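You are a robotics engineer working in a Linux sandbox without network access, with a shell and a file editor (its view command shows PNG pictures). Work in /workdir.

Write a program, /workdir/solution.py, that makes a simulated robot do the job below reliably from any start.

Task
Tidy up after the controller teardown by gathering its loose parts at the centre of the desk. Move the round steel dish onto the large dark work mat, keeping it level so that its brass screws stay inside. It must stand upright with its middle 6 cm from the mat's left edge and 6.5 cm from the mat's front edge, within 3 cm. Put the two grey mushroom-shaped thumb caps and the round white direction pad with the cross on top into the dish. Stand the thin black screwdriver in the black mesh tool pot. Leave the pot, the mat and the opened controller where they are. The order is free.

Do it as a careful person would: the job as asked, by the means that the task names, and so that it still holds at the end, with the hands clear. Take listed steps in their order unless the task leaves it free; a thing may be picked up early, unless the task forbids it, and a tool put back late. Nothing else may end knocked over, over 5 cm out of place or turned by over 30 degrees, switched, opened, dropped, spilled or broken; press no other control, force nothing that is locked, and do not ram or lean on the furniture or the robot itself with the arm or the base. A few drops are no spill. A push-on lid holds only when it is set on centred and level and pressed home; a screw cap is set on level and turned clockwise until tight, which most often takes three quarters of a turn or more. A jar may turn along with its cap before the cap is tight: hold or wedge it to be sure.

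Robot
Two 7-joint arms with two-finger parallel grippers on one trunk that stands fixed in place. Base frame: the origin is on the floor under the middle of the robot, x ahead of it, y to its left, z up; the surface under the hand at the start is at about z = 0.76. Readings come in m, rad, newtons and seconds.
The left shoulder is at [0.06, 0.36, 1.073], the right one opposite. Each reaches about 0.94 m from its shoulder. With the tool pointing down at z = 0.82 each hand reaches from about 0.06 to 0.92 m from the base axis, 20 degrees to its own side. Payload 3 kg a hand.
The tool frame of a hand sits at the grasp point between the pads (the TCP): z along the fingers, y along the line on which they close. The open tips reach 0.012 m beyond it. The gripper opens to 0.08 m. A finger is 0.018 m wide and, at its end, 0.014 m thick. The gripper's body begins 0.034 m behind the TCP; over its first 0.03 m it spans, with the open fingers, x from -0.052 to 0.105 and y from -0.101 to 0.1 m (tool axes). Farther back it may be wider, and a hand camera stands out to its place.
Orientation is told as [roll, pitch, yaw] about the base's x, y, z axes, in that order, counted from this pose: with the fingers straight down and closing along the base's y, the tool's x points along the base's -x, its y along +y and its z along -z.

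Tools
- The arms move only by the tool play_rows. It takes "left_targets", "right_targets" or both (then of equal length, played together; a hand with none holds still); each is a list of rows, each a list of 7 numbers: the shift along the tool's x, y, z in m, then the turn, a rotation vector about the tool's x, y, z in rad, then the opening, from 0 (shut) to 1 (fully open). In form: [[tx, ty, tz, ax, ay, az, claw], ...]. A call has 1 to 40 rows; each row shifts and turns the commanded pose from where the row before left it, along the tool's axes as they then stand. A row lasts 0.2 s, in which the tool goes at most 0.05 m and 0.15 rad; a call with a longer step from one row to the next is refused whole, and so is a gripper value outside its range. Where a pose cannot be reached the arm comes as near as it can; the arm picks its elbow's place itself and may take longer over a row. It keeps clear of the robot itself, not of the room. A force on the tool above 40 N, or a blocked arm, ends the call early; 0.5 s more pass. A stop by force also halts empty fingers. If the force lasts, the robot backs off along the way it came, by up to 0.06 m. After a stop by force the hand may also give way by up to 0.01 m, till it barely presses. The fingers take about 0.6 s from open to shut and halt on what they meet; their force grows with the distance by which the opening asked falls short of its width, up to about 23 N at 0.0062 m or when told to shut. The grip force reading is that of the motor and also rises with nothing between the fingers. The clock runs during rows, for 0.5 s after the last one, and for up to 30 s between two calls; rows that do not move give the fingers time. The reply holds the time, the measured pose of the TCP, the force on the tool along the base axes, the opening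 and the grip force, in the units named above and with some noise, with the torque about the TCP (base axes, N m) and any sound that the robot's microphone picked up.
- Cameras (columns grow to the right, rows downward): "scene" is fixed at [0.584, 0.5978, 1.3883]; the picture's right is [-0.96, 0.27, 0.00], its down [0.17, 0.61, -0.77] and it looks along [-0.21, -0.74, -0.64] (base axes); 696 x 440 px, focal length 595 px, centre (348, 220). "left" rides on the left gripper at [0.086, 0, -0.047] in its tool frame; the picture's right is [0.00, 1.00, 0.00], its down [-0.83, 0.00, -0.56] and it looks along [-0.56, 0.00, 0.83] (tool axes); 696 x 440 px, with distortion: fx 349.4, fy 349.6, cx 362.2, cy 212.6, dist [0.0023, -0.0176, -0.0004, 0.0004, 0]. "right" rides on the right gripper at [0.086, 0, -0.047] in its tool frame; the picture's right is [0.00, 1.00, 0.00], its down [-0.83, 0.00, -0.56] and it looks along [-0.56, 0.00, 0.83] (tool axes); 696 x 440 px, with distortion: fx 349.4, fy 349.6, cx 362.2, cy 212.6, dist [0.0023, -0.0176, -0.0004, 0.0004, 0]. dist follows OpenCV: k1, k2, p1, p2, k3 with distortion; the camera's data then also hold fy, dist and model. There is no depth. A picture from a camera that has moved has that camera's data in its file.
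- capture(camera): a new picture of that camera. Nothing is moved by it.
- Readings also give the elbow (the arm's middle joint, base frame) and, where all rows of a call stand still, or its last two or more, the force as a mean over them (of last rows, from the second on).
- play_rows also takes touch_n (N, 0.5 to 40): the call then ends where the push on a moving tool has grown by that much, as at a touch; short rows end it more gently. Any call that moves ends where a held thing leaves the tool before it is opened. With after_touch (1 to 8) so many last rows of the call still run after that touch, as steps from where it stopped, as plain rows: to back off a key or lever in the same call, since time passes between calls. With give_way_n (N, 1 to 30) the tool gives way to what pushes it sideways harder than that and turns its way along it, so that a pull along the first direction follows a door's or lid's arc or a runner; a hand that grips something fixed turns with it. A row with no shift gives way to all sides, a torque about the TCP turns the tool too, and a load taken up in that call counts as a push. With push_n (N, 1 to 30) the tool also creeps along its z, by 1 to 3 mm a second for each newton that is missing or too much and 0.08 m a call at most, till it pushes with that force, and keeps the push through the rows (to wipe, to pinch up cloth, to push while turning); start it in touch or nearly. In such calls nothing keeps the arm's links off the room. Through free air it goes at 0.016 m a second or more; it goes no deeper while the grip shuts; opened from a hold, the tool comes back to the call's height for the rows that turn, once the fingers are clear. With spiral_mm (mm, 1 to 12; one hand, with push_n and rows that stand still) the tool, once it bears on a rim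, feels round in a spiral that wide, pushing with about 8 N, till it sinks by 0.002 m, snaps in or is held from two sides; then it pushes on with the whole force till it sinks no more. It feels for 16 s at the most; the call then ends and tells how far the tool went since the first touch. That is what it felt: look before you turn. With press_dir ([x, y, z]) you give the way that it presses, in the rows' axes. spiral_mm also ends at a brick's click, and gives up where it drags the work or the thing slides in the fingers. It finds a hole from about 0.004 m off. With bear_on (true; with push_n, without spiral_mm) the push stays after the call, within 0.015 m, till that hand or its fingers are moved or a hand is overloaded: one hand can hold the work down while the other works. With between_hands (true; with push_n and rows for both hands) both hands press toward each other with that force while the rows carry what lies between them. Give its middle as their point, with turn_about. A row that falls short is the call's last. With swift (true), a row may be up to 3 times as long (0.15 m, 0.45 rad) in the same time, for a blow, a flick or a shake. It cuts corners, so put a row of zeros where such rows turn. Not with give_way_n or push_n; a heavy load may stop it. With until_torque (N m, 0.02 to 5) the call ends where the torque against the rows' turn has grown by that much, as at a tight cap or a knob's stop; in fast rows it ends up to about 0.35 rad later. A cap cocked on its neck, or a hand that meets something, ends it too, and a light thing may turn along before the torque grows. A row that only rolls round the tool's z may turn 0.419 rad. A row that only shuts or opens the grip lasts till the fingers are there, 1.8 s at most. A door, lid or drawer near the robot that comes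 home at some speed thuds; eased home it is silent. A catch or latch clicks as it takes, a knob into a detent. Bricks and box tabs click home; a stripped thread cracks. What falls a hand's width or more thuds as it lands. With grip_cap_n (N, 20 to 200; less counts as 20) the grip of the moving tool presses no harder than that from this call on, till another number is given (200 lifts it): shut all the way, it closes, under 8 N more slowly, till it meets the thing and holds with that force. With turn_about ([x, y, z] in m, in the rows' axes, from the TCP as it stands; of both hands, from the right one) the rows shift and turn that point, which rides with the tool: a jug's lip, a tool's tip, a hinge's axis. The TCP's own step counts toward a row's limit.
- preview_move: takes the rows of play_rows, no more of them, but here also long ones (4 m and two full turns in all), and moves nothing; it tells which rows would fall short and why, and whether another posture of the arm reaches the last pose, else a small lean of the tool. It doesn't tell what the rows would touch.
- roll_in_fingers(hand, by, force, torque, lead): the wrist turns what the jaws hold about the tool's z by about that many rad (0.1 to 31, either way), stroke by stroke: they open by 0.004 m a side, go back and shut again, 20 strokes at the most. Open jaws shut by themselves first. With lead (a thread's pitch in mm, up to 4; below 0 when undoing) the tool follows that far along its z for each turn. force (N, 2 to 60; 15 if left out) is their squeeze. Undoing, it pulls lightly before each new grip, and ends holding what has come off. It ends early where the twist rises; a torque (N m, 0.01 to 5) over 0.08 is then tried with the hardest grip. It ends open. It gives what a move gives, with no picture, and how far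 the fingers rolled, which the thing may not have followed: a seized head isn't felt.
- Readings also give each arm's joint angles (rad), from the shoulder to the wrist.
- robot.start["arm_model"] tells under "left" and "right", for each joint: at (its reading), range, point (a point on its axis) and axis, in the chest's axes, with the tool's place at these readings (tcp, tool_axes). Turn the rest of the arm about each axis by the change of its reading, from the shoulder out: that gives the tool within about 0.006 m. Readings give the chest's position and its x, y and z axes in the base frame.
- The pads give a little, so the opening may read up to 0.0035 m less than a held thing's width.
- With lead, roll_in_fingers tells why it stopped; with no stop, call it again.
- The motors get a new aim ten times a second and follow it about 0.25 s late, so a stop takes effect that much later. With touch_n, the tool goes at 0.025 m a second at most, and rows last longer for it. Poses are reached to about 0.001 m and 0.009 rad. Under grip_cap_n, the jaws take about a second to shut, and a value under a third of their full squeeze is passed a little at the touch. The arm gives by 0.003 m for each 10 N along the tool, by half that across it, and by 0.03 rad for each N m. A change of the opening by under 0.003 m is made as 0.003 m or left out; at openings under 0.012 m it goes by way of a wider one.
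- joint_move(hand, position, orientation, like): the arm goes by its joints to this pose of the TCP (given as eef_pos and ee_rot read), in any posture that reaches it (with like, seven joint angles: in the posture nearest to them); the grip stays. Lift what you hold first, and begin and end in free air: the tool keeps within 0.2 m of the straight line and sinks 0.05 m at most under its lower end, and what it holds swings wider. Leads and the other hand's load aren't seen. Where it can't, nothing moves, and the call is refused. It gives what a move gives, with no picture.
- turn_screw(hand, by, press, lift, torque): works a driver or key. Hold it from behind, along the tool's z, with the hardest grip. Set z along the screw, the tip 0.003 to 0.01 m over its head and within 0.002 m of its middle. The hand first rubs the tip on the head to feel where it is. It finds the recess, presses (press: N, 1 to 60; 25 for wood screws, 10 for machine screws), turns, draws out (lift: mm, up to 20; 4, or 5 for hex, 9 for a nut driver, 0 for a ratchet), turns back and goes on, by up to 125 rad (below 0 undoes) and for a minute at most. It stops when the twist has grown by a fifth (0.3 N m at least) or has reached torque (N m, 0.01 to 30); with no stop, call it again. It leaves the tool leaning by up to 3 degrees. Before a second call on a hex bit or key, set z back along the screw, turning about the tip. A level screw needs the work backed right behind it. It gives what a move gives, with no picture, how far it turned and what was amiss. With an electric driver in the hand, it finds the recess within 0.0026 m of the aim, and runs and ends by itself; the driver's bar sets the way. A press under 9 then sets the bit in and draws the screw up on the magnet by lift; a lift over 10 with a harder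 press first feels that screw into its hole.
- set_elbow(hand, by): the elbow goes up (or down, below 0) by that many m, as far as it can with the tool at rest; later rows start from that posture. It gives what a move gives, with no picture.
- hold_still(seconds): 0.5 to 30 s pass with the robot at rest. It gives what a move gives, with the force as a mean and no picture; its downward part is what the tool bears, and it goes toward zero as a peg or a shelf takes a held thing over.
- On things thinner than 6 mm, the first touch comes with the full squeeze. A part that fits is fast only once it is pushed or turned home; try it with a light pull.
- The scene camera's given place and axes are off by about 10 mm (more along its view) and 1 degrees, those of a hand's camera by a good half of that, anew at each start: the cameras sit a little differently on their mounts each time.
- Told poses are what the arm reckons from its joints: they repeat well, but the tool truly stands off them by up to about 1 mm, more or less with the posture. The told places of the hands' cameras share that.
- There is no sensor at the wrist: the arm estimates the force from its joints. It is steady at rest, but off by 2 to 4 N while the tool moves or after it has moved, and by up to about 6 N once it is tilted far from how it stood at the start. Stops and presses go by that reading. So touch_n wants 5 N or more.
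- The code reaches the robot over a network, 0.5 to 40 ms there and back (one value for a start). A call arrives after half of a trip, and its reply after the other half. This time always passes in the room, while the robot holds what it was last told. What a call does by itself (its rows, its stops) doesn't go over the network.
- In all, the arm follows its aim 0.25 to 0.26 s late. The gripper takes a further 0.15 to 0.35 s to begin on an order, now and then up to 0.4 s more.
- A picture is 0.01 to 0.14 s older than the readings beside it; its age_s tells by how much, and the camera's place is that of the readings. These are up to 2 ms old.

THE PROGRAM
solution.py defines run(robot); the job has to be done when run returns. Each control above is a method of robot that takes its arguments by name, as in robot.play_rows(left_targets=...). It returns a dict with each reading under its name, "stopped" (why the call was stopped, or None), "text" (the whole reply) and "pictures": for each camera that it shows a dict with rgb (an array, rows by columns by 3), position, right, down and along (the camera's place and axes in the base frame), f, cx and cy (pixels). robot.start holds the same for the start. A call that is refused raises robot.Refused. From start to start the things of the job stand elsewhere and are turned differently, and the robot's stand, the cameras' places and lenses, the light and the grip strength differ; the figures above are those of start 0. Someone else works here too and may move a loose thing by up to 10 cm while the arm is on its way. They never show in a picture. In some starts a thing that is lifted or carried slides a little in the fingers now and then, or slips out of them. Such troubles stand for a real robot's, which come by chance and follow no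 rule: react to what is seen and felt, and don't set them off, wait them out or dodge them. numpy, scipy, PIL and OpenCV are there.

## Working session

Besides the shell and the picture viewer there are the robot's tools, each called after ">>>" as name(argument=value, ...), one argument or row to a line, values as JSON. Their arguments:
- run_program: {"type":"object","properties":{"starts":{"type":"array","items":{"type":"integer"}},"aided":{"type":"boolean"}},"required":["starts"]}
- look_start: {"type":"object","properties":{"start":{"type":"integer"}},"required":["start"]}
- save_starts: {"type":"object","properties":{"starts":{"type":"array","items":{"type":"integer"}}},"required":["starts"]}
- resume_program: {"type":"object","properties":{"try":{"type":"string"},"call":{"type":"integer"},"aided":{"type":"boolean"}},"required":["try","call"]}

Start 0 reads:
time: 0.0
left_eef_pos: [0.5033, 0.13, 1.1056]
left_ee_rot: [0.0, 0.0, 0.0]
left_force: [0.0, 0.0, 0.0]
left_torque: [0.0, 0.0, 0.0]
left_grip_width: 0.0801
left_gripper_force: 0.1
left_joint angles: [0.38, -0.171, 0.094, 2.173, 0.017, 1.138, 0.464]
left_elbow: [0.0829, 0.343, 1.3979]
right_eef_pos: [0.5039, -0.2315, 1.1138]
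right_ee_rot: [0.0, 0.003, 0.0]
right_force: [0.0, 0.0, 0.0]
right_torque: [0.0, 0.0, 0.0]
right_grip_width: 0.0801
right_gripper_force: 0.1
right_joint angles: [0.112, -0.29, 0.155, 2.271, 0.051, 1.162, 0.241]
right_elbow: [0.0461, -0.349, 1.399]
chest position: [-0.0, 0.0001, 1.073]
chest axes: [[1.0, -0.0002, 0.0], [0.0002, 1.0, 0.0], [0.0, 0.0, 1.0]]
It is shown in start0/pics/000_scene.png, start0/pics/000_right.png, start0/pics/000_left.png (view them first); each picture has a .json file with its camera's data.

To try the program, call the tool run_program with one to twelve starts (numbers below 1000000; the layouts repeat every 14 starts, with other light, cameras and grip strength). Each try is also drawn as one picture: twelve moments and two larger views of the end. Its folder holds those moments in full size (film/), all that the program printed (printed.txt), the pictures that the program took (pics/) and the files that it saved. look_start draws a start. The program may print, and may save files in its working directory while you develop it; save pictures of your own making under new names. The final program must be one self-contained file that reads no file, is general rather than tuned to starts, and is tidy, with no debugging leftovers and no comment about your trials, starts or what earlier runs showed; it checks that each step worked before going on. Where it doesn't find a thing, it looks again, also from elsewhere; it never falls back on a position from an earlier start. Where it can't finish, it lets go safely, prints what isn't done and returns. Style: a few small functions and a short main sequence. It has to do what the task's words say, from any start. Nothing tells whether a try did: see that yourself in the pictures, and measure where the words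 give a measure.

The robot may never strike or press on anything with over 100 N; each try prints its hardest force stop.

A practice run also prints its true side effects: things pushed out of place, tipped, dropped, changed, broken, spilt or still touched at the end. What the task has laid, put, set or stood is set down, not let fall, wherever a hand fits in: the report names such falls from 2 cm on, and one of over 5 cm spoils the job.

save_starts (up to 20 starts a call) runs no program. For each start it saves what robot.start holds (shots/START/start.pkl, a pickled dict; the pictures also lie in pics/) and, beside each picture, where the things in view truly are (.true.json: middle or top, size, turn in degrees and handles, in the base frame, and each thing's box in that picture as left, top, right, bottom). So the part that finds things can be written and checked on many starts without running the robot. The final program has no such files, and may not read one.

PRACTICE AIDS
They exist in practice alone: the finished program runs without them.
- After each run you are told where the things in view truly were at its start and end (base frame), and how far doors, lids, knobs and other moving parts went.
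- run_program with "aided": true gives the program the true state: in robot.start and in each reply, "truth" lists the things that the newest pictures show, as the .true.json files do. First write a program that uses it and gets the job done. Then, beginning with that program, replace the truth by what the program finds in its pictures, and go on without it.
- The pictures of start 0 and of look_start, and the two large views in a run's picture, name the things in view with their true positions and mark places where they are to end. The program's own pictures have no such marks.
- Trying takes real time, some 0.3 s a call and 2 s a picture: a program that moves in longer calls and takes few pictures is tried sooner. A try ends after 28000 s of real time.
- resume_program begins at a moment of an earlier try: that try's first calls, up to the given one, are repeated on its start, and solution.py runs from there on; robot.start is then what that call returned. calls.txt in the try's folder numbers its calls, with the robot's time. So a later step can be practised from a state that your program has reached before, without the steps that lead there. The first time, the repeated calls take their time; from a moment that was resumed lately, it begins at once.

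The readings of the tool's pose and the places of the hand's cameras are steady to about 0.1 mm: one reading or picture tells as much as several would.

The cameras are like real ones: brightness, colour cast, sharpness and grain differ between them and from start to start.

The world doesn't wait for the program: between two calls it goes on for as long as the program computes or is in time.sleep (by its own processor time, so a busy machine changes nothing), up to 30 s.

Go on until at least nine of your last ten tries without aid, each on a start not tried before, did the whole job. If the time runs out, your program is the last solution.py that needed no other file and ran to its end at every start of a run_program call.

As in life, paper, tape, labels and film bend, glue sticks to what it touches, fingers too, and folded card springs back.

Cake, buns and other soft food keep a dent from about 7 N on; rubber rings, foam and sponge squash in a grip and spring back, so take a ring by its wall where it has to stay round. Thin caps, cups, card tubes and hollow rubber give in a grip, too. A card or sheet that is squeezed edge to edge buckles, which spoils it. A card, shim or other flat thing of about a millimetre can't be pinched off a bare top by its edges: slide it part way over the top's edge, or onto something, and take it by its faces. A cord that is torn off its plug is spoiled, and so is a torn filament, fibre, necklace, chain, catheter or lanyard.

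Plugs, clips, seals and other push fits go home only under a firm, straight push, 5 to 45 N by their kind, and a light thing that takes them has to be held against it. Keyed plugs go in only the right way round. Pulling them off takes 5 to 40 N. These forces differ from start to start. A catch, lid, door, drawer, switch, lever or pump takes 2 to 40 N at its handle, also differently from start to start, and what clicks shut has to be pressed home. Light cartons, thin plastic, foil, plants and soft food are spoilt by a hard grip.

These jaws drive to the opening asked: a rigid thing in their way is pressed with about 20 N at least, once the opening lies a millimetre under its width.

```bash
cd /workdir; ls -laR . | head -50; cat start0/pics/*.json; nproc; free -g; python3 -c "import cv2, numpy, scipy; print(cv2.__version__, numpy.__version__, scipy.__version__)"; python3 --version
```

```text
.:
total 16
drwxr-xr-x  4 agent agent 4096 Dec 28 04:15 .
drwxr-xr-x 22 root  root  4096 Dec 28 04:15 ..
drwxr-xr-x  2 agent agent 4096 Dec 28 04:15 pics
drwxr-xr-x  3 agent agent 4096 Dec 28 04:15 start0

./pics:
total 8
drwxr-xr-x 2 agent agent 4096 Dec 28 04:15 .
drwxr-xr-x 4 agent agent 4096 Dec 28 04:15 ..

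./start0:
total 12
drwxr-xr-x 3 agent agent 4096 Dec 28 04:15 .
drwxr-xr-x 4 agent agent 4096 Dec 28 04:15 ..
drwxr-xr-x 2 agent agent 4096 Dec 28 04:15 pics

./start0/pics:
total 1464
drwxr-xr-x 2 agent agent   4096 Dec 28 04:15 .
drwxr-xr-x 3 agent agent   4096 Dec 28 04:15 ..
-rw-r--r-- 1 agent agent    276 Jan  1  1970 000_left.json
-rw-r--r-- 1 agent agent 427960 Jan  1  1970 000_left.png
-rw-r--r-- 1 agent agent    275 Jan  1  1970 000_right.json
-rw-r--r-- 1 agent agent 488851 Jan  1  1970 000_right.png
-rw-r--r-- 1 agent agent    196 Jan  1  1970 000_scene.json
-rw-r--r-- 1 agent agent 553846 Jan  1  1970 000_scene.png
{"position": [0.4173, 0.1297, 1.1533], "right": [0.0019, 1.0, -0.0001], "down": [0.8274, -0.0016, 0.5616], "along": [0.5616, -0.0011, -0.8274], "f": 349.4, "cx": 362.2, "cy": 212.6, "fy": 349.6, "dist": [0.0023, -0.0176, -0.0004, 0.0004, 0], "model": "radial", "age_s": 0.043}{"position": [0.4184, -0.2312, 1.1619], "right": [0.0002, 1.0, 0.0009], "down": [0.8291, -0.0007, 0.5591], "along": [0.5591, 0.0006, -0.8291], "f": 349.4, "cx": 362.2, "cy": 212.6, "fy": 349.6, "dist": [0.0023, -0.0176, -0.0004, 0.0004, 0], "model": "radial", "age_s": 0.042}{"position": [0.584, 0.5978, 1.3883], "right": [-0.9628, 0.2702, 0.0], "down": [0.1721, 0.6131, -0.771], "along": [-0.2083, -0.7424, -0.6368], "f": 594.8, "cx": 348.0, "cy": 220.0, "age_s": 0.035}2
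               total        used        free      shared  buff/cache   available
Mem:               3           0           3           0           0           3
Swap:              0           0           0
4.12.0 2.3.5 1.16.1
Python 3.13.15
```

View /workdir/start0/pics/000_scene.png

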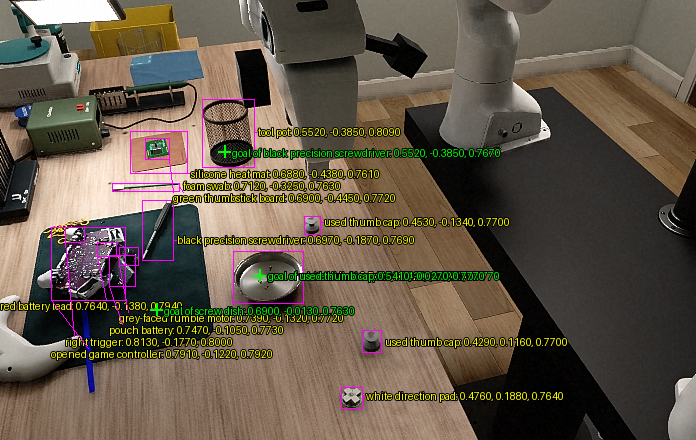

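View /workdir/start0/pics/000_left.png

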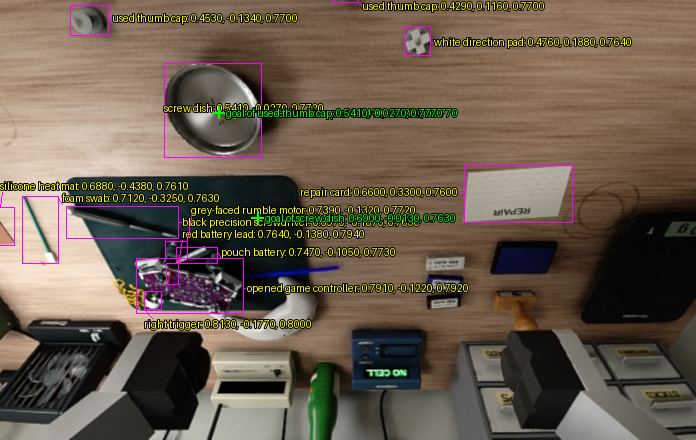

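View /workdir/start0/pics/000_right.png

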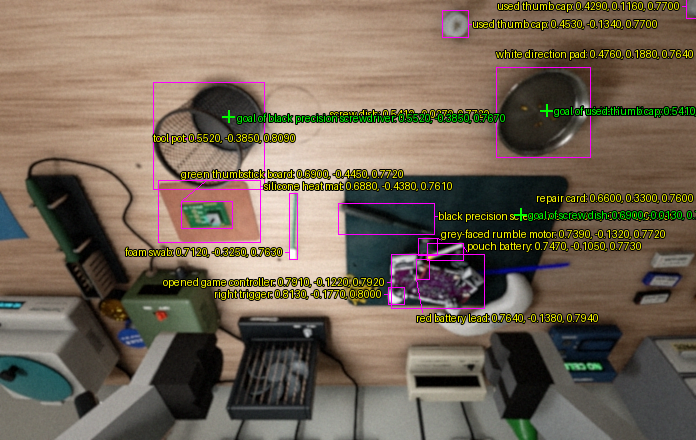

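>>> save_starts(
  starts=[0,1,2,3,4,5,6,7,8,9,10,11,12,13,14,15,16,17,18,19],
)

```text
shots/0: start.pkl, pics/000_scene.true.json, pics/000_right.true.json, pics/000_left.true.json
shots/1: start.pkl, pics/000_scene.true.json, pics/000_right.true.json, pics/000_left.true.json
shots/2: start.pkl, pics/000_scene.true.json, pics/000_right.true.json, pics/000_left.true.json
shots/3: start.pkl, pics/000_scene.true.json, pics/000_right.true.json, pics/000_left.true.json
shots/4: start.pkl, pics/000_scene.true.json, pics/000_right.true.json, pics/000_left.true.json
shots/5: start.pkl, pics/000_scene.true.json, pics/000_right.true.json, pics/000_left.true.json
shots/6: start.pkl, pics/000_scene.true.json, pics/000_right.true.json, pics/000_left.true.json
shots/7: start.pkl, pics/000_scene.true.json, pics/000_right.true.json, pics/000_left.true.json
shots/8: start.pkl, pics/000_scene.true.json, pics/000_right.true.json, pics/000_left.true.json
shots/9: start.pkl, pics/000_scene.true.json, pics/000_right.true.json, pics/000_left.true.json
shots/10: start.pkl, pics/000_scene.true.json, pics/000_right.true.json, pics/000_left.true.json
shots/11: start.pkl, pics/000_scene.true.json, pics/000_right.true.json, pics/000_left.true.json
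shots/12: start.pkl, pics/000_scene.true.json, pics/000_right.true.json, pics/000_left.true.json
shots/13: start.pkl, pics/000_scene.true.json, pics/000_right.true.json, pics/000_left.true.json
shots/14: start.pkl, pics/000_scene.true.json, pics/000_right.true.json, pics/000_left.true.json
shots/15: start.pkl, pics/000_scene.true.json, pics/000_right.true.json, pics/000_left.true.json
shots/16: start.pkl, pics/000_scene.true.json, pics/000_right.true.json, pics/000_left.true.json
shots/17: start.pkl, pics/000_scene.true.json, pics/000_right.true.json, pics/000_left.true.json
shots/18: start.pkl, pics/000_scene.true.json, pics/000_right.true.json, pics/000_left.true.json
shots/19: start.pkl, pics/000_scene.true.json, pics/000_right.true.json, pics/000_left.true.json
```

```bash
cd /workdir; ls shots/0 shots/0/pics; cat shots/0/pics/000_scene.true.json; echo; python3 -c "
import pickle
s=pickle.load(open('shots/0/start.pkl','rb'))
for k,v in s.items():
    if k=='pictures':
        for c,p in v.items(): print(c,{a:(b if a!='rgb' else b.shape) for a,b in p.items()})
    else: print(k,v)
"
```

```text
shots/0:
pics
start.pkl

shots/0/pics:
000_left.json
000_left.png
000_left.true.json
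000_right.json
000_right.png
000_right.true.json
000_scene.json
000_scene.png
000_scene.true.json
{"time_s": 0.0, "things": [{"name": "screw dish", "centre": [0.541, -0.027, 0.772], "size": [0.1, 0.098, 0.024], "yaw": -68.0, "tilt": 0, "foot_top_z": [0.76, 0.784], "box": [233, 251, 303, 303]}, {"name": "black work mat", "top": [0.693, -0.01, 0.763], "size": [0.14, 0.124], "yaw": -90.0}, {"name": "black precision screwdriver", "centre": [0.697, -0.187, 0.769], "size": [0.012, 0.012, 0.132], "yaw": 161.0, "tilt": 90, "foot_top_z": [0.761, 0.777], "box": [142, 200, 173, 260]}, {"name": "tool pot", "centre": [0.552, -0.385, 0.809], "size": [0.08, 0.08, 0.098], "yaw": 171.0, "tilt": 0, "foot_top_z": [0.76, 0.858], "box": [202, 99, 254, 167]}, {"name": "white direction pad", "centre": [0.476, 0.188, 0.764], "size": [0.025, 0.025, 0.008], "yaw": 113.0, "tilt": 0, "foot_top_z": [0.76, 0.768], "box": [341, 387, 362, 408]}, {"name": "used thumb cap", "centre": [0.429, 0.116, 0.77], "size": [0.025, 0.025, 0.02], "yaw": 39.0, "tilt": 0, "foot_top_z": [0.76, 0.78], "box": [362, 330, 381, 352]}, {"name": "used thumb cap", "centre": [0.453, -0.134, 0.77], "size": [0.025, 0.025, 0.02], "yaw": 62.0, "tilt": 0, "foot_top_z": [0.76, 0.78], "box": [304, 216, 320, 234]}, {"name": "red battery lead", "centre": [0.764, -0.138, 0.794], "corners": [[0.777, -0.148, 0.798], [0.755, -0.13, 0.78], [0.755, -0.134, 0.791], [0.777, -0.148, 0.798]], "top_z": 0.801, "box": [97, 242, 116, 256]}, {"name": "grey-faced rumble motor", "centre": [0.739, -0.132, 0.772], "size": [0.024, 0.024, 0.02], "yaw": -86.0, "tilt": 37, "foot_top_z": [0.757, 0.787], "box": [119, 247, 138, 265]}, {"name": "repair card", "centre": [0.66, 0.33, 0.76], "size": [0.127, 0.076, 0.0], "yaw": -86.0, "tilt": 0, "foot_top_z": [0.76,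 0.76]}, {"name": "foam swab", "centre": [0.712, -0.325, 0.763], "size": [0.115, 0.011, 0.006], "yaw": -8.0, "tilt": 0, "foot_top_z": [0.76, 0.766], "box": [112, 183, 179, 191]}, {"name": "pouch battery", "centre": [0.747, -0.105, 0.773], "size": [0.052, 0.022, 0.005], "yaw": -62.0, "tilt": 48, "foot_top_z": [0.763, 0.783], "box": [109, 255, 135, 286]}, {"name": "right trigger", "centre": [0.813, -0.177, 0.8], "handles": [[0.822, -0.179, 0.806]], "moves": "turns", "axis": [0.29, 0.96, 0.0], "pivot": [0.808, -0.174, 0.799], "now": -0.0, "shut_open": [0.0, 18.0], "box": [65, 227, 84, 242]}, {"name": "green thumbstick board", "centre": [0.69, -0.445, 0.772], "size": [0.06, 0.04, 0.021], "yaw": -85.0, "tilt": 0, "foot_top_z": [0.762, 0.783], "box": [145, 138, 169, 159]}, {"name": "opened game controller", "centre": [0.791, -0.122, 0.792], "size": [0.147, 0.08, 0.025], "yaw": -107.0, "tilt": 0, "foot_top_z": [0.78, 0.805], "box": [51, 227, 125, 300]}, {"name": "silicone heat mat", "centre": [0.688, -0.438, 0.761], "size": [0.12, 0.1, 0.002], "yaw": -88.0, "tilt": 0, "foot_top_z": [0.76, 0.762], "box": [130, 131, 187, 173]}]}
stopped None
text time: 0.0
left_eef_pos: [0.5033, 0.13, 1.1056]
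left_ee_rot: [0.0, 0.0, 0.0]
left_force: [0.0, 0.0, 0.0]
left_torque: [0.0, 0.0, 0.0]
left_grip_width: 0.0801
left_gripper_force: 0.1
left_joint angles: [0.38, -0.171, 0.094, 2.173, 0.017, 1.138, 0.464]
left_elbow: [0.0829, 0.343, 1.3979]
right_eef_pos: [0.5039, -0.2315, 1.1138]
right_ee_rot: [0.0, 0.003, 0.0]
right_force: [0.0, 0.0, 0.0]
right_torque: [0.0, 0.0, 0.0]
right_grip_width: 0.0801
right_gripper_force: 0.1
right_joint angles: [0.112, -0.29, 0.155, 2.271, 0.051, 1.162, 0.241]
right_elbow: [0.0461, -0.349, 1.399]
chest position: [-0.0, 0.0001, 1.073]
chest axes: [[1.0, -0.0002, 0.0], [0.0002, 1.0, 0.0], [0.0, 0.0, 1.0]]
time 0.0
left_eef_pos [0.5033, 0.13, 1.1056]
left_ee_rot [0.0, 0.0, 0.0]
left_force [0.0, 0.0, 0.0]
left_torque [0.0, 0.0, 0.0]
left_grip_width 0.0801
left_gripper_force 0.1
left_joint angles [0.38, -0.171, 0.094, 2.173, 0.017, 1.138, 0.464]
left_elbow [0.0829, 0.343, 1.3979]
right_eef_pos [0.5039, -0.2315, 1.1138]
right_ee_rot [0.0, 0.003, 0.0]
right_force [0.0, 0.0, 0.0]
right_torque [0.0, 0.0, 0.0]
right_grip_width 0.0801
right_gripper_force 0.1
right_joint angles [0.112, -0.29, 0.155, 2.271, 0.051, 1.162, 0.241]
right_elbow [0.0461, -0.349, 1.399]
chest position [-0.0, 0.0001, 1.073]
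chest axes [[1.0, -0.0002, 0.0], [0.0002, 1.0, 0.0], [0.0, 0.0, 1.0]]
scene {'position': array([0.584 , 0.5978, 1.3883]), 'right': array([-0.9628,  0.2702,  0.    ]), 'down': array([ 0.1721,  0.6131, -0.771 ]), 'along': array([-0.2083, -0.7424, -0.6368]), 'f': 594.8, 'cx': 348.0, 'cy': 220.0, 'age_s': 0.035, 'rgb': (440, 696, 3)}
right {'position': array([ 0.4184, -0.2312,  1.1619]), 'right': array([2.e-04, 1.e+00, 9.e-04]), 'down': array([ 8.291e-01, -7.000e-04,  5.591e-01]), 'along': array([ 5.591e-01,  6.000e-04, -8.291e-01]), 'f': 349.4, 'cx': 362.2, 'cy': 212.6, 'fy': 349.6, 'dist': array([ 0.0023, -0.0176, -0.0004,  0.0004,  0.    ]), 'model': 'radial', 'age_s': 0.042, 'rgb': (440, 696, 3)}
left {'position': array([0.4173, 0.1297, 1.1533]), 'right': array([ 1.9e-03,  1.0e+00, -1.0e-04]), 'down': array([ 0.8274, -0.0016,  0.5616]), 'along': array([ 0.5616, -0.0011, -0.8274]), 'f': 349.4, 'cx': 362.2, 'cy': 212.6, 'fy': 349.6, 'dist': array([ 0.0023, -0.0176, -0.0004,  0.0004,  0.    ]), 'model': 'radial', 'age_s': 0.043, 'rgb': (440, 696, 3)}
arm_model {'left': {'at': [0.38013, -0.17069, 0.09355, 2.17241, 0.01745, 1.13865, 0.46461], 'range': [[-2.86234, 2.86234], [-1.72788, 1.72788], [-2.86234, 2.86234], [0.10472, 3.03687], [-2.86234, 2.86234], [-0.57596, 3.12414], [-3.64774, 2.07694]], 'point': [[0.06, 0.36, 0.0], [0.06, 0.36, 0.0], [0.0101, 0.3799, 0.3114], [0.0824, 0.3427, 0.3254], [0.4244, 0.1695, 0.2397], [0.4244, 0.1695, 0.2397], [0.5031, 0.13, 0.1327]], 'axis': [[0.0, 0.0, -1.0], [0.3711, 0.9286, 0.0], [0.1578, -0.0631, -0.9855], [0.455, 0.8904, 0.0159], [-0.8118, 0.4074, 0.4183], [0.4485, 0.8938, 0.0001], [-0.0005, 0.0002, 1.0]], 'slides': [False, False, False, False, False, False, False], 'tcp': [0.5031, 0.13, 0.0327], 'tool_axes': [[-1.0, 0.0005, -0.0005],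 [0.0005, 1.0, -0.0002], [0.0005, -0.0002, -1.0]]}, 'right': {'at': [0.1117, -0.29042, 0.15603, 2.26998, 0.04992, 1.16169, 0.24033], 'range': [[-2.86234, 2.86234], [-1.72788, 1.72788], [-2.86234, 2.86234], [0.10472, 3.03687], [-2.86234, 2.86234], [-0.57596, 3.12414], [-3.64774, 2.07694]], 'point': [[0.06, -0.36, 0.0], [0.06, -0.36, 0.0], [-0.0299, -0.3701, 0.3028], [0.0462, -0.3486, 0.3261], [0.419, -0.2526, 0.248], [0.419, -0.2526, 0.248], [0.5041, -0.2315, 0.1408]], 'axis': [[0.0, 0.0, 1.0], [-0.1115, 0.9938, 0.0], [-0.2846, -0.0319, 0.9581], [-0.258, 0.9651, -0.0445], [0.8898, 0.2194, -0.4001], [-0.2389, 0.971, 0.0012], [-0.0028, 0.0006, -1.0]], 'slides': [False, False, False, False, False, False, False], 'tcp': [0.5038, -0.2315, 0.0408], 'tool_axes': [[-1.0, -0.0009, 0.0028], [-0.0009, 1.0, 0.0006], [-0.0028, 0.0006, -1.0]]}}
```

```bash
cd /workdir; mkdir -p dev; cat > dev/summ.py <<'E'
import json,pickle,sys,glob
import numpy as np, cv2
for s in range(20):
    st=pickle.load(open(f'shots/{s}/start.pkl','rb'))
    T={}
    for c in ['scene','left','right']:
        for t in json.load(open(f'shots/{s}/pics/000_{c}.true.json'))['things']:
            T.setdefault((t['name'],tuple(t.get('centre',t.get('top',[])))),t)
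    print('==',s,st['left_eef_pos'],st['right_eef_pos'],st['pictures']['scene']['position'],st['pictures']['scene']['along'], st['chest position'])
    for (n,c),t in T.items():
        if any(k in n for k in ['dish','work mat','screwdriver','pot','pad','thumb cap','opened']):
            print('   ',n,c,t.get('size'),t.get('yaw'),t.get('tilt'),t.get('foot_top_z'))
    print('    other:',[n for (n,c),t in T.items() if not any(k in n for k in ['dish','work mat','screwdriver','pot','pad','thumb cap','opened'])])
E
python3 dev/summ.py
```

```text
== 0 [0.5033, 0.13, 1.1056] [0.5039, -0.2315, 1.1138] [0.584  0.5978 1.3883] [-0.2083 -0.7424 -0.6368] [-0.0, 0.0001, 1.073]
    screw dish (0.541, -0.027, 0.772) [0.1, 0.098, 0.024] -68.0 0 [0.76, 0.784]
    black work mat (0.693, -0.01, 0.763) [0.14, 0.124] -90.0 None None
    black precision screwdriver (0.697, -0.187, 0.769) [0.012, 0.012, 0.132] 161.0 90 [0.761, 0.777]
    tool pot (0.552, -0.385, 0.809) [0.08, 0.08, 0.098] 171.0 0 [0.76, 0.858]
    white direction pad (0.476, 0.188, 0.764) [0.025, 0.025, 0.008] 113.0 0 [0.76, 0.768]
    used thumb cap (0.429, 0.116, 0.77) [0.025, 0.025, 0.02] 39.0 0 [0.76, 0.78]
    used thumb cap (0.453, -0.134, 0.77) [0.025, 0.025, 0.02] 62.0 0 [0.76, 0.78]
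    opened game controller (0.791, -0.122, 0.792) [0.147, 0.08, 0.025] -107.0 0 [0.78, 0.805]
    other: ['red battery lead', 'grey-faced rumble motor', 'repair card', 'foam swab', 'pouch battery', 'right trigger', 'green thumbstick board', 'silicone heat mat']
== 1 [0.514, 0.2471, 1.1362] [0.5067, -0.2438, 1.0851] [0.229  0.6834 1.3708] [ 0.1884 -0.7789 -0.5982] [-0.0001, 0.0001, 1.073]
    screw dish (0.52, 0.295, 0.772) [0.1, 0.098, 0.024] -172.0 0 [0.76, 0.784]
    black work mat (0.643, 0.04, 0.763) [0.14, 0.124] -90.0 None None
    black precision screwdriver (0.647, -0.137, 0.769) [0.012, 0.012, 0.132] 161.0 90 [0.761, 0.777]
    tool pot (0.368, -0.273, 0.809) [0.08, 0.08, 0.098] -145.0 0 [0.76, 0.858]
    white direction pad (0.538, -0.073, 0.764) [0.025, 0.025, 0.008] 144.0 0 [0.76, 0.768]
    used thumb cap (0.378, -0.042, 0.77) [0.025, 0.025, 0.02] 178.0 0 [0.76, 0.78]
    used thumb cap (0.496, -0.149, 0.77) [0.025, 0.025, 0.02] -18.0 0 [0.76, 0.78]
    other: ['foam swab', 'green thumbstick board', 'silicone heat mat', 'right motor lead', 'red battery lead', 'grey-faced rumble motor', 'right trigger', 'repair card', 'pouch battery']
== 2 [0.449, 0.261, 1.092] [0.6211, -0.1774, 1.08] [0.9386 0.8329 1.6175] [-0.3899 -0.6545 -0.6477] [-0.0, -0.0001, 1.073]
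    screw dish (0.566, 0.309, 0.772) [0.1, 0.098, 0.024] -176.0 0 [0.76, 0.784]
    black work mat (0.693, 0.09, 0.763) [0.14, 0.124] -90.0 None None
    black precision screwdriver (0.697, -0.087, 0.769) [0.012, 0.012, 0.132] 161.0 90 [0.761, 0.777]
    tool pot (0.437, -0.239, 0.809) [0.08, 0.08, 0.098] 33.0 0 [0.76, 0.858]
    white direction pad (0.498, 0.198, 0.764) [0.025, 0.025, 0.008] -59.0 0 [0.76, 0.768]
    used thumb cap (0.552, -0.016, 0.77) [0.025, 0.025, 0.02] -141.0 0 [0.76, 0.78]
    used thumb cap (0.609, -0.009, 0.77) [0.025, 0.025, 0.02] 47.0 0 [0.76, 0.78]
    opened game controller (0.791, -0.021, 0.792) [0.147, 0.08, 0.025] -107.0 0 [0.78, 0.805]
    other: ['foam swab', 'right motor lead', 'red battery lead', 'right trigger', 'grey-faced rumble motor', 'green thumbstick board', 'silicone heat mat', 'wire clip']
== 3 [0.5062, 0.4371, 1.088] [0.6437, -0.0297, 1.1033] [0.9517 0.3405 1.6394] [-0.5143 -0.3155 -0.7975] [0.0001, -0.0001, 1.0731]
    screw dish (0.54, 0.426, 0.772) [0.1, 0.098, 0.024] 101.0 0 [0.76, 0.784]
    black work mat (0.693, 0.09, 0.763) [0.14, 0.124] -90.0 None None
    black precision screwdriver (0.697, -0.087, 0.769) [0.012, 0.012, 0.132] 161.0 90 [0.761, 0.777]
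    tool pot (0.516, -0.409, 0.809) [0.08, 0.08, 0.098] -38.0 0 [0.76, 0.858]
    white direction pad (0.537, 0.283, 0.764) [0.025, 0.025, 0.008] 149.0 0 [0.76, 0.768]
    used thumb cap (0.401, 0.181, 0.77) [0.025, 0.025, 0.02] 106.0 0 [0.76, 0.78]
    used thumb cap (0.362, 0.036, 0.77) [0.025, 0.025, 0.02] 149.0 0 [0.76, 0.78]
    opened game controller (0.791, -0.022, 0.792) [0.147, 0.08, 0.025] -107.0 0 [0.78, 0.805]
    work mat (0.753, -0.003, 0.761) [0.299, 0.25, 0.003] -90.0 0 [0.76, 0.763]
    other: ['right motor lead', 'red battery lead', 'left motor lead', 'grey-faced rumble motor', 'pouch battery', 'right trigger', 'silver-faced rumble motor']
== 4 [0.5224, 0.2857, 1.1255] [0.52, -0.193, 1.1021] [ 0.0662 -0.7595  1.4218] [ 0.3356  0.7364 -0.5874] [-0.0001, -0.0001, 1.073]
    screw dish (0.541, 0.178, 0.772) [0.1, 0.098, 0.024] -95.0 0 [0.76, 0.784]
    black work mat (0.643, 0.04, 0.763) [0.14, 0.124] -90.0 None None
    black precision screwdriver (0.647, -0.137, 0.769) [0.012, 0.012, 0.132] 161.0 90 [0.761, 0.777]
    tool pot (0.38, -0.452, 0.809) [0.08, 0.08, 0.098] -85.0 0 [0.76, 0.858]
    white direction pad (0.408, 0.25, 0.764) [0.025, 0.025, 0.008] 34.0 0 [0.76, 0.768]
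    used thumb cap (0.551, 0.058, 0.77) [0.025, 0.025, 0.02] 34.0 0 [0.76, 0.78]
    used thumb cap (0.363, -0.133, 0.77) [0.025, 0.025, 0.02] 134.0 0 [0.76, 0.78]
    opened game controller (0.741, -0.071, 0.792) [0.147, 0.08, 0.025] -107.0 0 [0.78, 0.805]
    other: ['brass screw', 'right motor lead', 'red battery lead', 'grey-faced rumble motor', 'foam swab', 'repair card', 'right trigger', 'pouch battery']
== 5 [0.4879, 0.2531, 1.1646] [0.6182, -0.1948, 1.089] [0.9572 0.3843 1.5608] [-0.5353 -0.3955 -0.7464] [-0.0001, -0.0, 1.0729]
    screw dish (0.54, 0.341, 0.772) [0.1, 0.098, 0.024] -44.0 0 [0.76, 0.784]
    black work mat (0.693, 0.04, 0.763) [0.14, 0.124] -90.0 None None
    black precision screwdriver (0.697, -0.137, 0.769) [0.012, 0.012, 0.132] 161.0 90 [0.761, 0.777]
    tool pot (0.435, -0.306, 0.809) [0.08, 0.08, 0.098] -17.0 0 [0.76, 0.858]
    white direction pad (0.576, -0.065, 0.764) [0.025, 0.025, 0.008] 136.0 0 [0.76, 0.768]
    used thumb cap (0.4, 0.304, 0.77) [0.025, 0.025, 0.02] -1.0 0 [0.76, 0.78]
    used thumb cap (0.45, -0.085, 0.77) [0.025, 0.025, 0.02] -129.0 0 [0.76, 0.78]
    opened game controller (0.791, -0.072, 0.792) [0.147, 0.08, 0.025] -107.0 0 [0.78, 0.805]
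    other: ['red battery lead', 'right trigger', 'grey-faced rumble motor', 'foam swab', 'pouch battery', 'right bumper button', 'left motor lead', 'wire clip']
== 6 [0.5493, 0.232, 1.1337] [0.5399, -0.1267, 1.1167] [0.9332 0.4702 1.5462] [-0.4755 -0.4691 -0.7442] [0.0001, 0.0001, 1.073]
    screw dish (0.59, 0.333, 0.772) [0.1, 0.098, 0.024] 88.0 0 [0.76, 0.784]
    black work mat (0.743, 0.04, 0.763) [0.14, 0.124] -90.0 None None
    black precision screwdriver (0.747, -0.137, 0.769) [0.012, 0.012, 0.132] 161.0 90 [0.761, 0.777]
    tool pot (0.612, -0.392, 0.809) [0.08, 0.08, 0.098] -155.0 0 [0.76, 0.858]
    white direction pad (0.461, -0.103, 0.764) [0.025, 0.025, 0.008] -129.0 0 [0.76, 0.768]
    used thumb cap (0.629, 0.102, 0.77) [0.025, 0.025, 0.02] 45.0 0 [0.76, 0.78]
    used thumb cap (0.634, -0.081, 0.77) [0.025, 0.025, 0.02] 129.0 0 [0.76, 0.78]
    work mat (0.803, -0.053, 0.761) [0.299, 0.25, 0.003] -90.0 0 [0.76, 0.763]
    opened game controller (0.841, -0.072, 0.792) [0.147, 0.08, 0.025] -107.0 0 [0.78, 0.805]
    other: ['red battery lead', 'grey-faced rumble motor', 'repair card', 'pouch battery', 'silver-faced rumble motor']
== 7 [0.5403, 0.3302, 1.1725] [0.6505, -0.2549, 1.0981] [0.8799 0.4259 1.5269] [-0.4457 -0.5012 -0.7417] [-0.0001, 0.0001, 1.0731]
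    screw dish (0.498, 0.287, 0.772) [0.1, 0.098, 0.024] 41.0 0 [0.76, 0.784]
    black work mat (0.643, 0.04, 0.763) [0.14, 0.124] -90.0 None None
    black precision screwdriver (0.647, -0.137, 0.769) [0.012, 0.012, 0.132] 161.0 90 [0.761, 0.777]
    tool pot (0.391, -0.256, 0.809) [0.08, 0.08, 0.098] 68.0 0 [0.76, 0.858]
    white direction pad (0.36, 0.032, 0.764) [0.025, 0.025, 0.008] -31.0 0 [0.76, 0.768]
    used thumb cap (0.544, 0.065, 0.77) [0.025, 0.025, 0.02] -151.0 0 [0.76, 0.78]
    used thumb cap (0.431, -0.041, 0.77) [0.025, 0.025, 0.02] 112.0 0 [0.76, 0.78]
    other: ['foam swab', 'right trigger', 'right motor lead', 'red battery lead', 'soldering station switch', 'wire clip', 'green thumbstick board', 'right bumper button', 'fume fan rotor']
== 8 [0.5481, 0.2665, 1.1208] [0.5715, -0.2808, 1.146] [0.9311 0.3415 1.5852] [-0.4761 -0.4175 -0.774 ] [-0.0, -0.0002, 1.073]
    screw dish (0.706, 0.148, 0.772) [0.1, 0.098, 0.024] -165.0 0 [0.76, 0.784]
    black work mat (0.693, -0.01, 0.763) [0.14, 0.124] -90.0 None None
    black precision screwdriver (0.697, -0.187, 0.769) [0.012, 0.012, 0.132] 161.0 90 [0.761, 0.777]
    tool pot (0.525, -0.357, 0.809) [0.08, 0.08, 0.098] -22.0 0 [0.76, 0.858]
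    white direction pad (0.549, 0.023, 0.764) [0.025, 0.025, 0.008] 152.0 0 [0.76, 0.768]
    used thumb cap (0.36, 0.242, 0.77) [0.025, 0.025, 0.02] 92.0 0 [0.76, 0.78]
    used thumb cap (0.395, -0.159, 0.77) [0.025, 0.025, 0.02] -89.0 0 [0.76, 0.78]
    open ink pad (0.765, 0.365, 0.765) [0.085, 0.06, 0.011] -90.0 0 [0.76, 0.771]
    other: ['repair card', 'foam swab', 'white cell pack', 'red battery lead', 'green thumbstick board', 'silicone heat mat', 'grey-faced rumble motor', 'right trigger']
== 9 [0.5, 0.1373, 1.179] [0.5076, -0.2118, 1.0828] [ 0.8936 -0.512   1.5022] [-0.4971  0.4924 -0.7144] [-0.0001, -0.0, 1.073]
    screw dish (0.524, 0.196, 0.772) [0.1, 0.098, 0.024] -178.0 0 [0.76, 0.784]
    black work mat (0.693, -0.01, 0.763) [0.14, 0.124] -90.0 None None
    black precision screwdriver (0.697, -0.187, 0.769) [0.012, 0.012, 0.132] 161.0 90 [0.761, 0.777]
    tool pot (0.543, -0.345, 0.809) [0.08, 0.08, 0.098] 44.0 0 [0.76, 0.858]
    white direction pad (0.375, -0.151, 0.764) [0.025, 0.025, 0.008] 127.0 0 [0.76, 0.768]
    used thumb cap (0.371, -0.025, 0.77) [0.025, 0.025, 0.02] -161.0 0 [0.76, 0.78]
    used thumb cap (0.512, -0.032, 0.77) [0.025, 0.025, 0.02] -72.0 0 [0.76, 0.78]
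    work mat (0.753, -0.103, 0.761) [0.299, 0.25, 0.003] -90.0 0 [0.76, 0.763]
    opened game controller (0.791, -0.122, 0.792) [0.147, 0.08, 0.025] -107.0 0 [0.78, 0.805]
    other: ['red battery lead', 'grey-faced rumble motor', 'pouch battery', 'foam swab', 'right trigger', 'silver-faced rumble motor', 'green thumbstick board']
== 10 [0.4687, 0.2896, 1.0873] [0.5462, -0.1261, 1.1521] [ 0.9552 -0.2001  1.6081] [-0.5452  0.1795 -0.8189] [-0.0002, 0.0, 1.073]
    screw dish (0.601, 0.216, 0.772) [0.1, 0.098, 0.024] -55.0 0 [0.76, 0.784]
    black work mat (0.693, -0.01, 0.763) [0.14, 0.124] -90.0 None None
    black precision screwdriver (0.697, -0.187, 0.769) [0.012, 0.012, 0.132] 161.0 90 [0.761, 0.777]
    tool pot (0.528, -0.356, 0.809) [0.08, 0.08, 0.098] 153.0 0 [0.76, 0.858]
    white direction pad (0.391, 0.205, 0.764) [0.025, 0.025, 0.008] 116.0 0 [0.76, 0.768]
    used thumb cap (0.435, 0.253, 0.77) [0.025, 0.025, 0.02] -124.0 0 [0.76, 0.78]
    used thumb cap (0.533, -0.008, 0.77) [0.025, 0.025, 0.02] -20.0 0 [0.76, 0.78]
    opened game controller (0.791, -0.122, 0.792) [0.147, 0.08, 0.025] -107.0 0 [0.78, 0.805]
    work mat (0.753, -0.103, 0.761) [0.299, 0.25, 0.003] -90.0 0 [0.76, 0.763]
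    other: ['repair card', 'right motor lead', 'red battery lead', 'grey-faced rumble motor', 'pouch battery', 'silver-faced rumble motor', 'white cell pack']
== 11 [0.4853, 0.1822, 1.1142] [0.6, -0.2085, 1.1653] [ 0.2236 -0.7429  1.4395] [ 0.2245  0.761  -0.6087] [-0.0001, 0.0001, 1.073]
    screw dish (0.525, 0.331, 0.772) [0.1, 0.098, 0.024] -94.0 0 [0.76, 0.784]
    black work mat (0.693, -0.01, 0.763) [0.14, 0.124] -90.0 None None
    black precision screwdriver (0.697, -0.187, 0.769) [0.012, 0.012, 0.132] 161.0 90 [0.761, 0.777]
    tool pot (0.508, -0.391, 0.809) [0.08, 0.08, 0.098] 170.0 0 [0.76, 0.858]
    white direction pad (0.452, -0.097, 0.764) [0.025, 0.025, 0.008] 130.0 0 [0.76, 0.768]
    used thumb cap (0.361, -0.036, 0.77) [0.025, 0.025, 0.02] 108.0 0 [0.76, 0.78]
    used thumb cap (0.447, -0.173, 0.77) [0.025, 0.025, 0.02] 54.0 0 [0.76, 0.78]
    opened game controller (0.791, -0.122, 0.792) [0.147, 0.08, 0.025] -107.0 0 [0.78, 0.805]
    work mat (0.753, -0.103, 0.761) [0.299, 0.25, 0.003] -90.0 0 [0.76, 0.763]
    other: ['red battery lead', 'repair card', 'grey-faced rumble motor', 'right trigger', 'pouch battery', 'foam swab', 'silver-faced rumble motor']
== 12 [0.5533, 0.2718, 1.0755] [0.6208, -0.1441, 1.15] [ 0.2895 -0.6884  1.3911] [ 0.2169  0.7681 -0.6025] [0.0001, -0.0, 1.073]
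    screw dish (0.582, 0.298, 0.772) [0.1, 0.098, 0.024] 87.0 0 [0.76, 0.784]
    black work mat (0.743, 0.09, 0.763) [0.14, 0.124] -90.0 None None
    black precision screwdriver (0.747, -0.087, 0.769) [0.012, 0.012, 0.132] 161.0 90 [0.761, 0.777]
    tool pot (0.452, -0.313, 0.809) [0.08, 0.08, 0.098] 151.0 0 [0.76, 0.858]
    white direction pad (0.646, -0.037, 0.764) [0.025, 0.025, 0.008] 51.0 0 [0.76, 0.768]
    used thumb cap (0.643, 0.089, 0.77) [0.025, 0.025, 0.02] 32.0 0 [0.76, 0.78]
    used thumb cap (0.449, 0.073, 0.77) [0.025, 0.025, 0.02] 156.0 0 [0.76, 0.78]
    opened game controller (0.841, -0.021, 0.792) [0.147, 0.08, 0.025] -107.0 0 [0.78, 0.805]
    other: ['repair card', 'white cell pack', 'red battery lead', 'grey-faced rumble motor', 'foam swab', 'right trigger', 'pouch battery', 'blue cell pack']
== 13 [0.5351, 0.2262, 1.1748] [0.6387, -0.2503, 1.1745] [0.1316 0.9297 1.6711] [ 0.2656 -0.7383 -0.62  ] [-0.0001, 0.0, 1.0728]
    screw dish (0.673, 0.214, 0.772) [0.1, 0.098, 0.024] -79.0 0 [0.76, 0.784]
    black work mat (0.743, -0.01, 0.763) [0.14, 0.124] -90.0 None None
    black precision screwdriver (0.747, -0.187, 0.769) [0.012, 0.012, 0.132] 161.0 90 [0.761, 0.777]
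    tool pot (0.546, -0.117, 0.809) [0.08, 0.08, 0.098] 55.0 0 [0.76, 0.858]
    white direction pad (0.515, 0.054, 0.764) [0.025, 0.025, 0.008] -107.0 0 [0.76, 0.768]
    used thumb cap (0.622, 0.0, 0.77) [0.025, 0.025, 0.02] 146.0 0 [0.76, 0.78]
    used thumb cap (0.439, -0.145, 0.77) [0.025, 0.025, 0.02] 26.0 0 [0.76, 0.78]
    other: ['red battery lead', 'foam swab', 'right trigger', 'grey-faced rumble motor']
== 14 [0.5384, 0.166, 1.1369] [0.4357, -0.2985, 1.1068] [ 0.8602 -0.4995  1.5844] [-0.4206  0.4572 -0.7836] [-0.0001, 0.0001, 1.0732]
    screw dish (0.541, -0.027, 0.772) [0.1, 0.098, 0.024] -68.0 0 [0.76, 0.784]
    black work mat (0.693, -0.01, 0.763) [0.14, 0.124] -90.0 None None
    black precision screwdriver (0.697, -0.187, 0.769) [0.012, 0.012, 0.132] 161.0 90 [0.761, 0.777]
    tool pot (0.552, -0.385, 0.809) [0.08, 0.08, 0.098] 171.0 0 [0.76, 0.858]
    white direction pad (0.476, 0.188, 0.764) [0.025, 0.025, 0.008] 113.0 0 [0.76, 0.768]
    used thumb cap (0.429, 0.116, 0.77) [0.025, 0.025, 0.02] 39.0 0 [0.76, 0.78]
    used thumb cap (0.453, -0.134, 0.77) [0.025, 0.025, 0.02] 62.0 0 [0.76, 0.78]
    other: ['repair card', 'white cell pack', 'green thumbstick board']
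== 15 [0.5729, 0.2957, 1.086] [0.6058, -0.1783, 1.1408] [ 0.3936 -0.6531  1.4269] [ 0.0156  0.7669 -0.6416] [0.0001, -0.0, 1.073]
    screw dish (0.52, 0.295, 0.772) [0.1, 0.098, 0.024] -172.0 0 [0.76, 0.784]
    black work mat (0.643, 0.04, 0.763) [0.14, 0.124] -90.0 None None
    black precision screwdriver (0.647, -0.137, 0.769) [0.012, 0.012, 0.132] 161.0 90 [0.761, 0.777]
    tool pot (0.368, -0.273, 0.809) [0.08, 0.08, 0.098] -145.0 0 [0.76, 0.858]
    white direction pad (0.538, -0.073, 0.764) [0.025, 0.025, 0.008] 144.0 0 [0.76, 0.768]
    used thumb cap (0.378, -0.042, 0.77) [0.025, 0.025, 0.02] 178.0 0 [0.76, 0.78]
    used thumb cap (0.496, -0.149, 0.77) [0.025, 0.025, 0.02] -18.0 0 [0.76, 0.78]
    open ink pad (0.715, 0.415, 0.765) [0.085, 0.06, 0.011] -90.0 0 [0.76, 0.771]
    other: ['brass screw', 'brass screw', 'repair card', 'white cell pack', 'right motor lead', 'blue cell pack', 'red battery lead', 'right trigger']
== 16 [0.5257, 0.3117, 1.1716] [0.6462, -0.1088, 1.1398] [0.1867 0.6175 1.4325] [ 0.3853 -0.6738 -0.6305] [-0.0, 0.0002, 1.073]
    screw dish (0.566, 0.309, 0.772) [0.1, 0.098, 0.024] -176.0 0 [0.76, 0.784]
    black work mat (0.693, 0.09, 0.763) [0.14, 0.124] -90.0 None None
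    black precision screwdriver (0.697, -0.087, 0.769) [0.012, 0.012, 0.132] 161.0 90 [0.761, 0.777]
    tool pot (0.437, -0.239, 0.809) [0.08, 0.08, 0.098] 33.0 0 [0.76, 0.858]
    white direction pad (0.498, 0.198, 0.764) [0.025, 0.025, 0.008] -59.0 0 [0.76, 0.768]
    used thumb cap (0.552, -0.016, 0.77) [0.025, 0.025, 0.02] -141.0 0 [0.76, 0.78]
    used thumb cap (0.609, -0.009, 0.77) [0.025, 0.025, 0.02] 47.0 0 [0.76, 0.78]
    opened game controller (0.791, -0.021, 0.792) [0.147, 0.08, 0.025] -107.0 0 [0.78, 0.805]
    work mat (0.753, -0.003, 0.761) [0.299, 0.25, 0.003] -90.0 0 [0.76, 0.763]
    other: ['red battery lead', 'right trigger', 'grey-faced rumble motor', 'pouch battery', 'silver-faced rumble motor', 'foam swab', 'inner thumbstick']
== 17 [0.4054, 0.3645, 1.0847] [0.6462, -0.1402, 1.1093] [0.7181 0.637  1.5711] [-0.2359 -0.5666 -0.7895] [0.0001, 0.0001, 1.0731]
    screw dish (0.54, 0.426, 0.772) [0.1, 0.098, 0.024] 101.0 0 [0.76, 0.784]
    black work mat (0.693, 0.09, 0.763) [0.14, 0.124] -90.0 None None
    black precision screwdriver (0.697, -0.087, 0.769) [0.012, 0.012, 0.132] 161.0 90 [0.761, 0.777]
    tool pot (0.516, -0.409, 0.809) [0.08, 0.08, 0.098] -38.0 0 [0.76, 0.858]
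    white direction pad (0.537, 0.283, 0.764) [0.025, 0.025, 0.008] 149.0 0 [0.76, 0.768]
    used thumb cap (0.401, 0.181, 0.77) [0.025, 0.025, 0.02] 106.0 0 [0.76, 0.78]
    used thumb cap (0.362, 0.036, 0.77) [0.025, 0.025, 0.02] 149.0 0 [0.76, 0.78]
    opened game controller (0.791, -0.021, 0.792) [0.147, 0.08, 0.025] -107.0 0 [0.78, 0.805]
    other: ['right motor lead', 'red battery lead', 'right trigger', 'grey-faced rumble motor', 'foam swab', 'pouch battery', 'left motor lead', 'wire clip']
== 18 [0.5425, 0.2264, 1.1421] [0.5844, -0.1911, 1.1423] [ 0.3144 -0.8338  1.4549] [ 0.0724  0.7857 -0.6144] [0.0, 0.0, 1.073]
    screw dish (0.541, 0.178, 0.772) [0.1, 0.098, 0.024] -95.0 0 [0.76, 0.784]
    black work mat (0.643, 0.04, 0.763) [0.14, 0.124] -90.0 None None
    black precision screwdriver (0.647, -0.137, 0.769) [0.012, 0.012, 0.132] 161.0 90 [0.761, 0.777]
    tool pot (0.38, -0.452, 0.809) [0.08, 0.08, 0.098] -85.0 0 [0.76, 0.858]
    white direction pad (0.408, 0.25, 0.764) [0.025, 0.025, 0.008] 34.0 0 [0.76, 0.768]
    used thumb cap (0.551, 0.058, 0.77) [0.025, 0.025, 0.02] 34.0 0 [0.76, 0.78]
    used thumb cap (0.363, -0.133, 0.77) [0.025, 0.025, 0.02] 134.0 0 [0.76, 0.78]
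    opened game controller (0.741, -0.071, 0.792) [0.147, 0.08, 0.025] -107.0 0 [0.78, 0.805]
    other: ['brass screw', 'brass screw', 'right motor lead', 'red battery lead', 'right trigger', 'grey-faced rumble motor', 'foam swab', 'pouch battery']
== 19 [0.5238, 0.377, 1.1243] [0.4062, -0.0622, 1.103] [ 0.9238 -0.4036  1.5058] [-0.5067  0.4595 -0.7295] [-0.0001, 0.0, 1.073]
    screw dish (0.54, 0.341, 0.772) [0.1, 0.098, 0.024] -44.0 0 [0.76, 0.784]
    black work mat (0.693, 0.04, 0.763) [0.14, 0.124] -90.0 None None
    black precision screwdriver (0.697, -0.137, 0.769) [0.012, 0.012, 0.132] 161.0 90 [0.761, 0.777]
    tool pot (0.435, -0.306, 0.809) [0.08, 0.08, 0.098] -17.0 0 [0.76, 0.858]
    white direction pad (0.576, -0.065, 0.764) [0.025, 0.025, 0.008] 136.0 0 [0.76, 0.768]
    used thumb cap (0.4, 0.304, 0.77) [0.025, 0.025, 0.02] -1.0 0 [0.76, 0.78]
    used thumb cap (0.45, -0.085, 0.77) [0.025, 0.025, 0.02] -129.0 0 [0.76, 0.78]
    open ink pad (0.765, 0.415, 0.765) [0.085, 0.06, 0.011] -90.0 0 [0.76, 0.771]
    other: ['repair card', 'parts scale tare button', 'white cell pack']
```

```bash
cd /workdir; cat > dev/mont.py <<'E'
import pickle,sys,numpy as np,cv2
cam=sys.argv[1]; ss=list(map(int,sys.argv[3:]))
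ims=[]
for s in ss:
    st=pickle.load(open(f'shots/{s}/start.pkl','rb'))
    im=st['pictures'][cam]['rgb'][:,:,::-1].copy()
    cv2.putText(im,str(s),(5,25),0,0.8,(0,255,255),2); ims.append(im)
while len(ims)%2: ims.append(ims[0]*0)
cv2.imwrite(sys.argv[2],np.vstack([np.hstack(ims[i:i+2]) for i in range(0,len(ims),2)]))
E
python3 dev/mont.py scene dev/m1.png 0 1 2 3 4 5; python3 dev/mont.py scene dev/m2.png 6 7 8 9 10 11;  python3 dev/mont.py scene dev/m3.png 12 13 14 15 16 17
```

```text
(no output)
```

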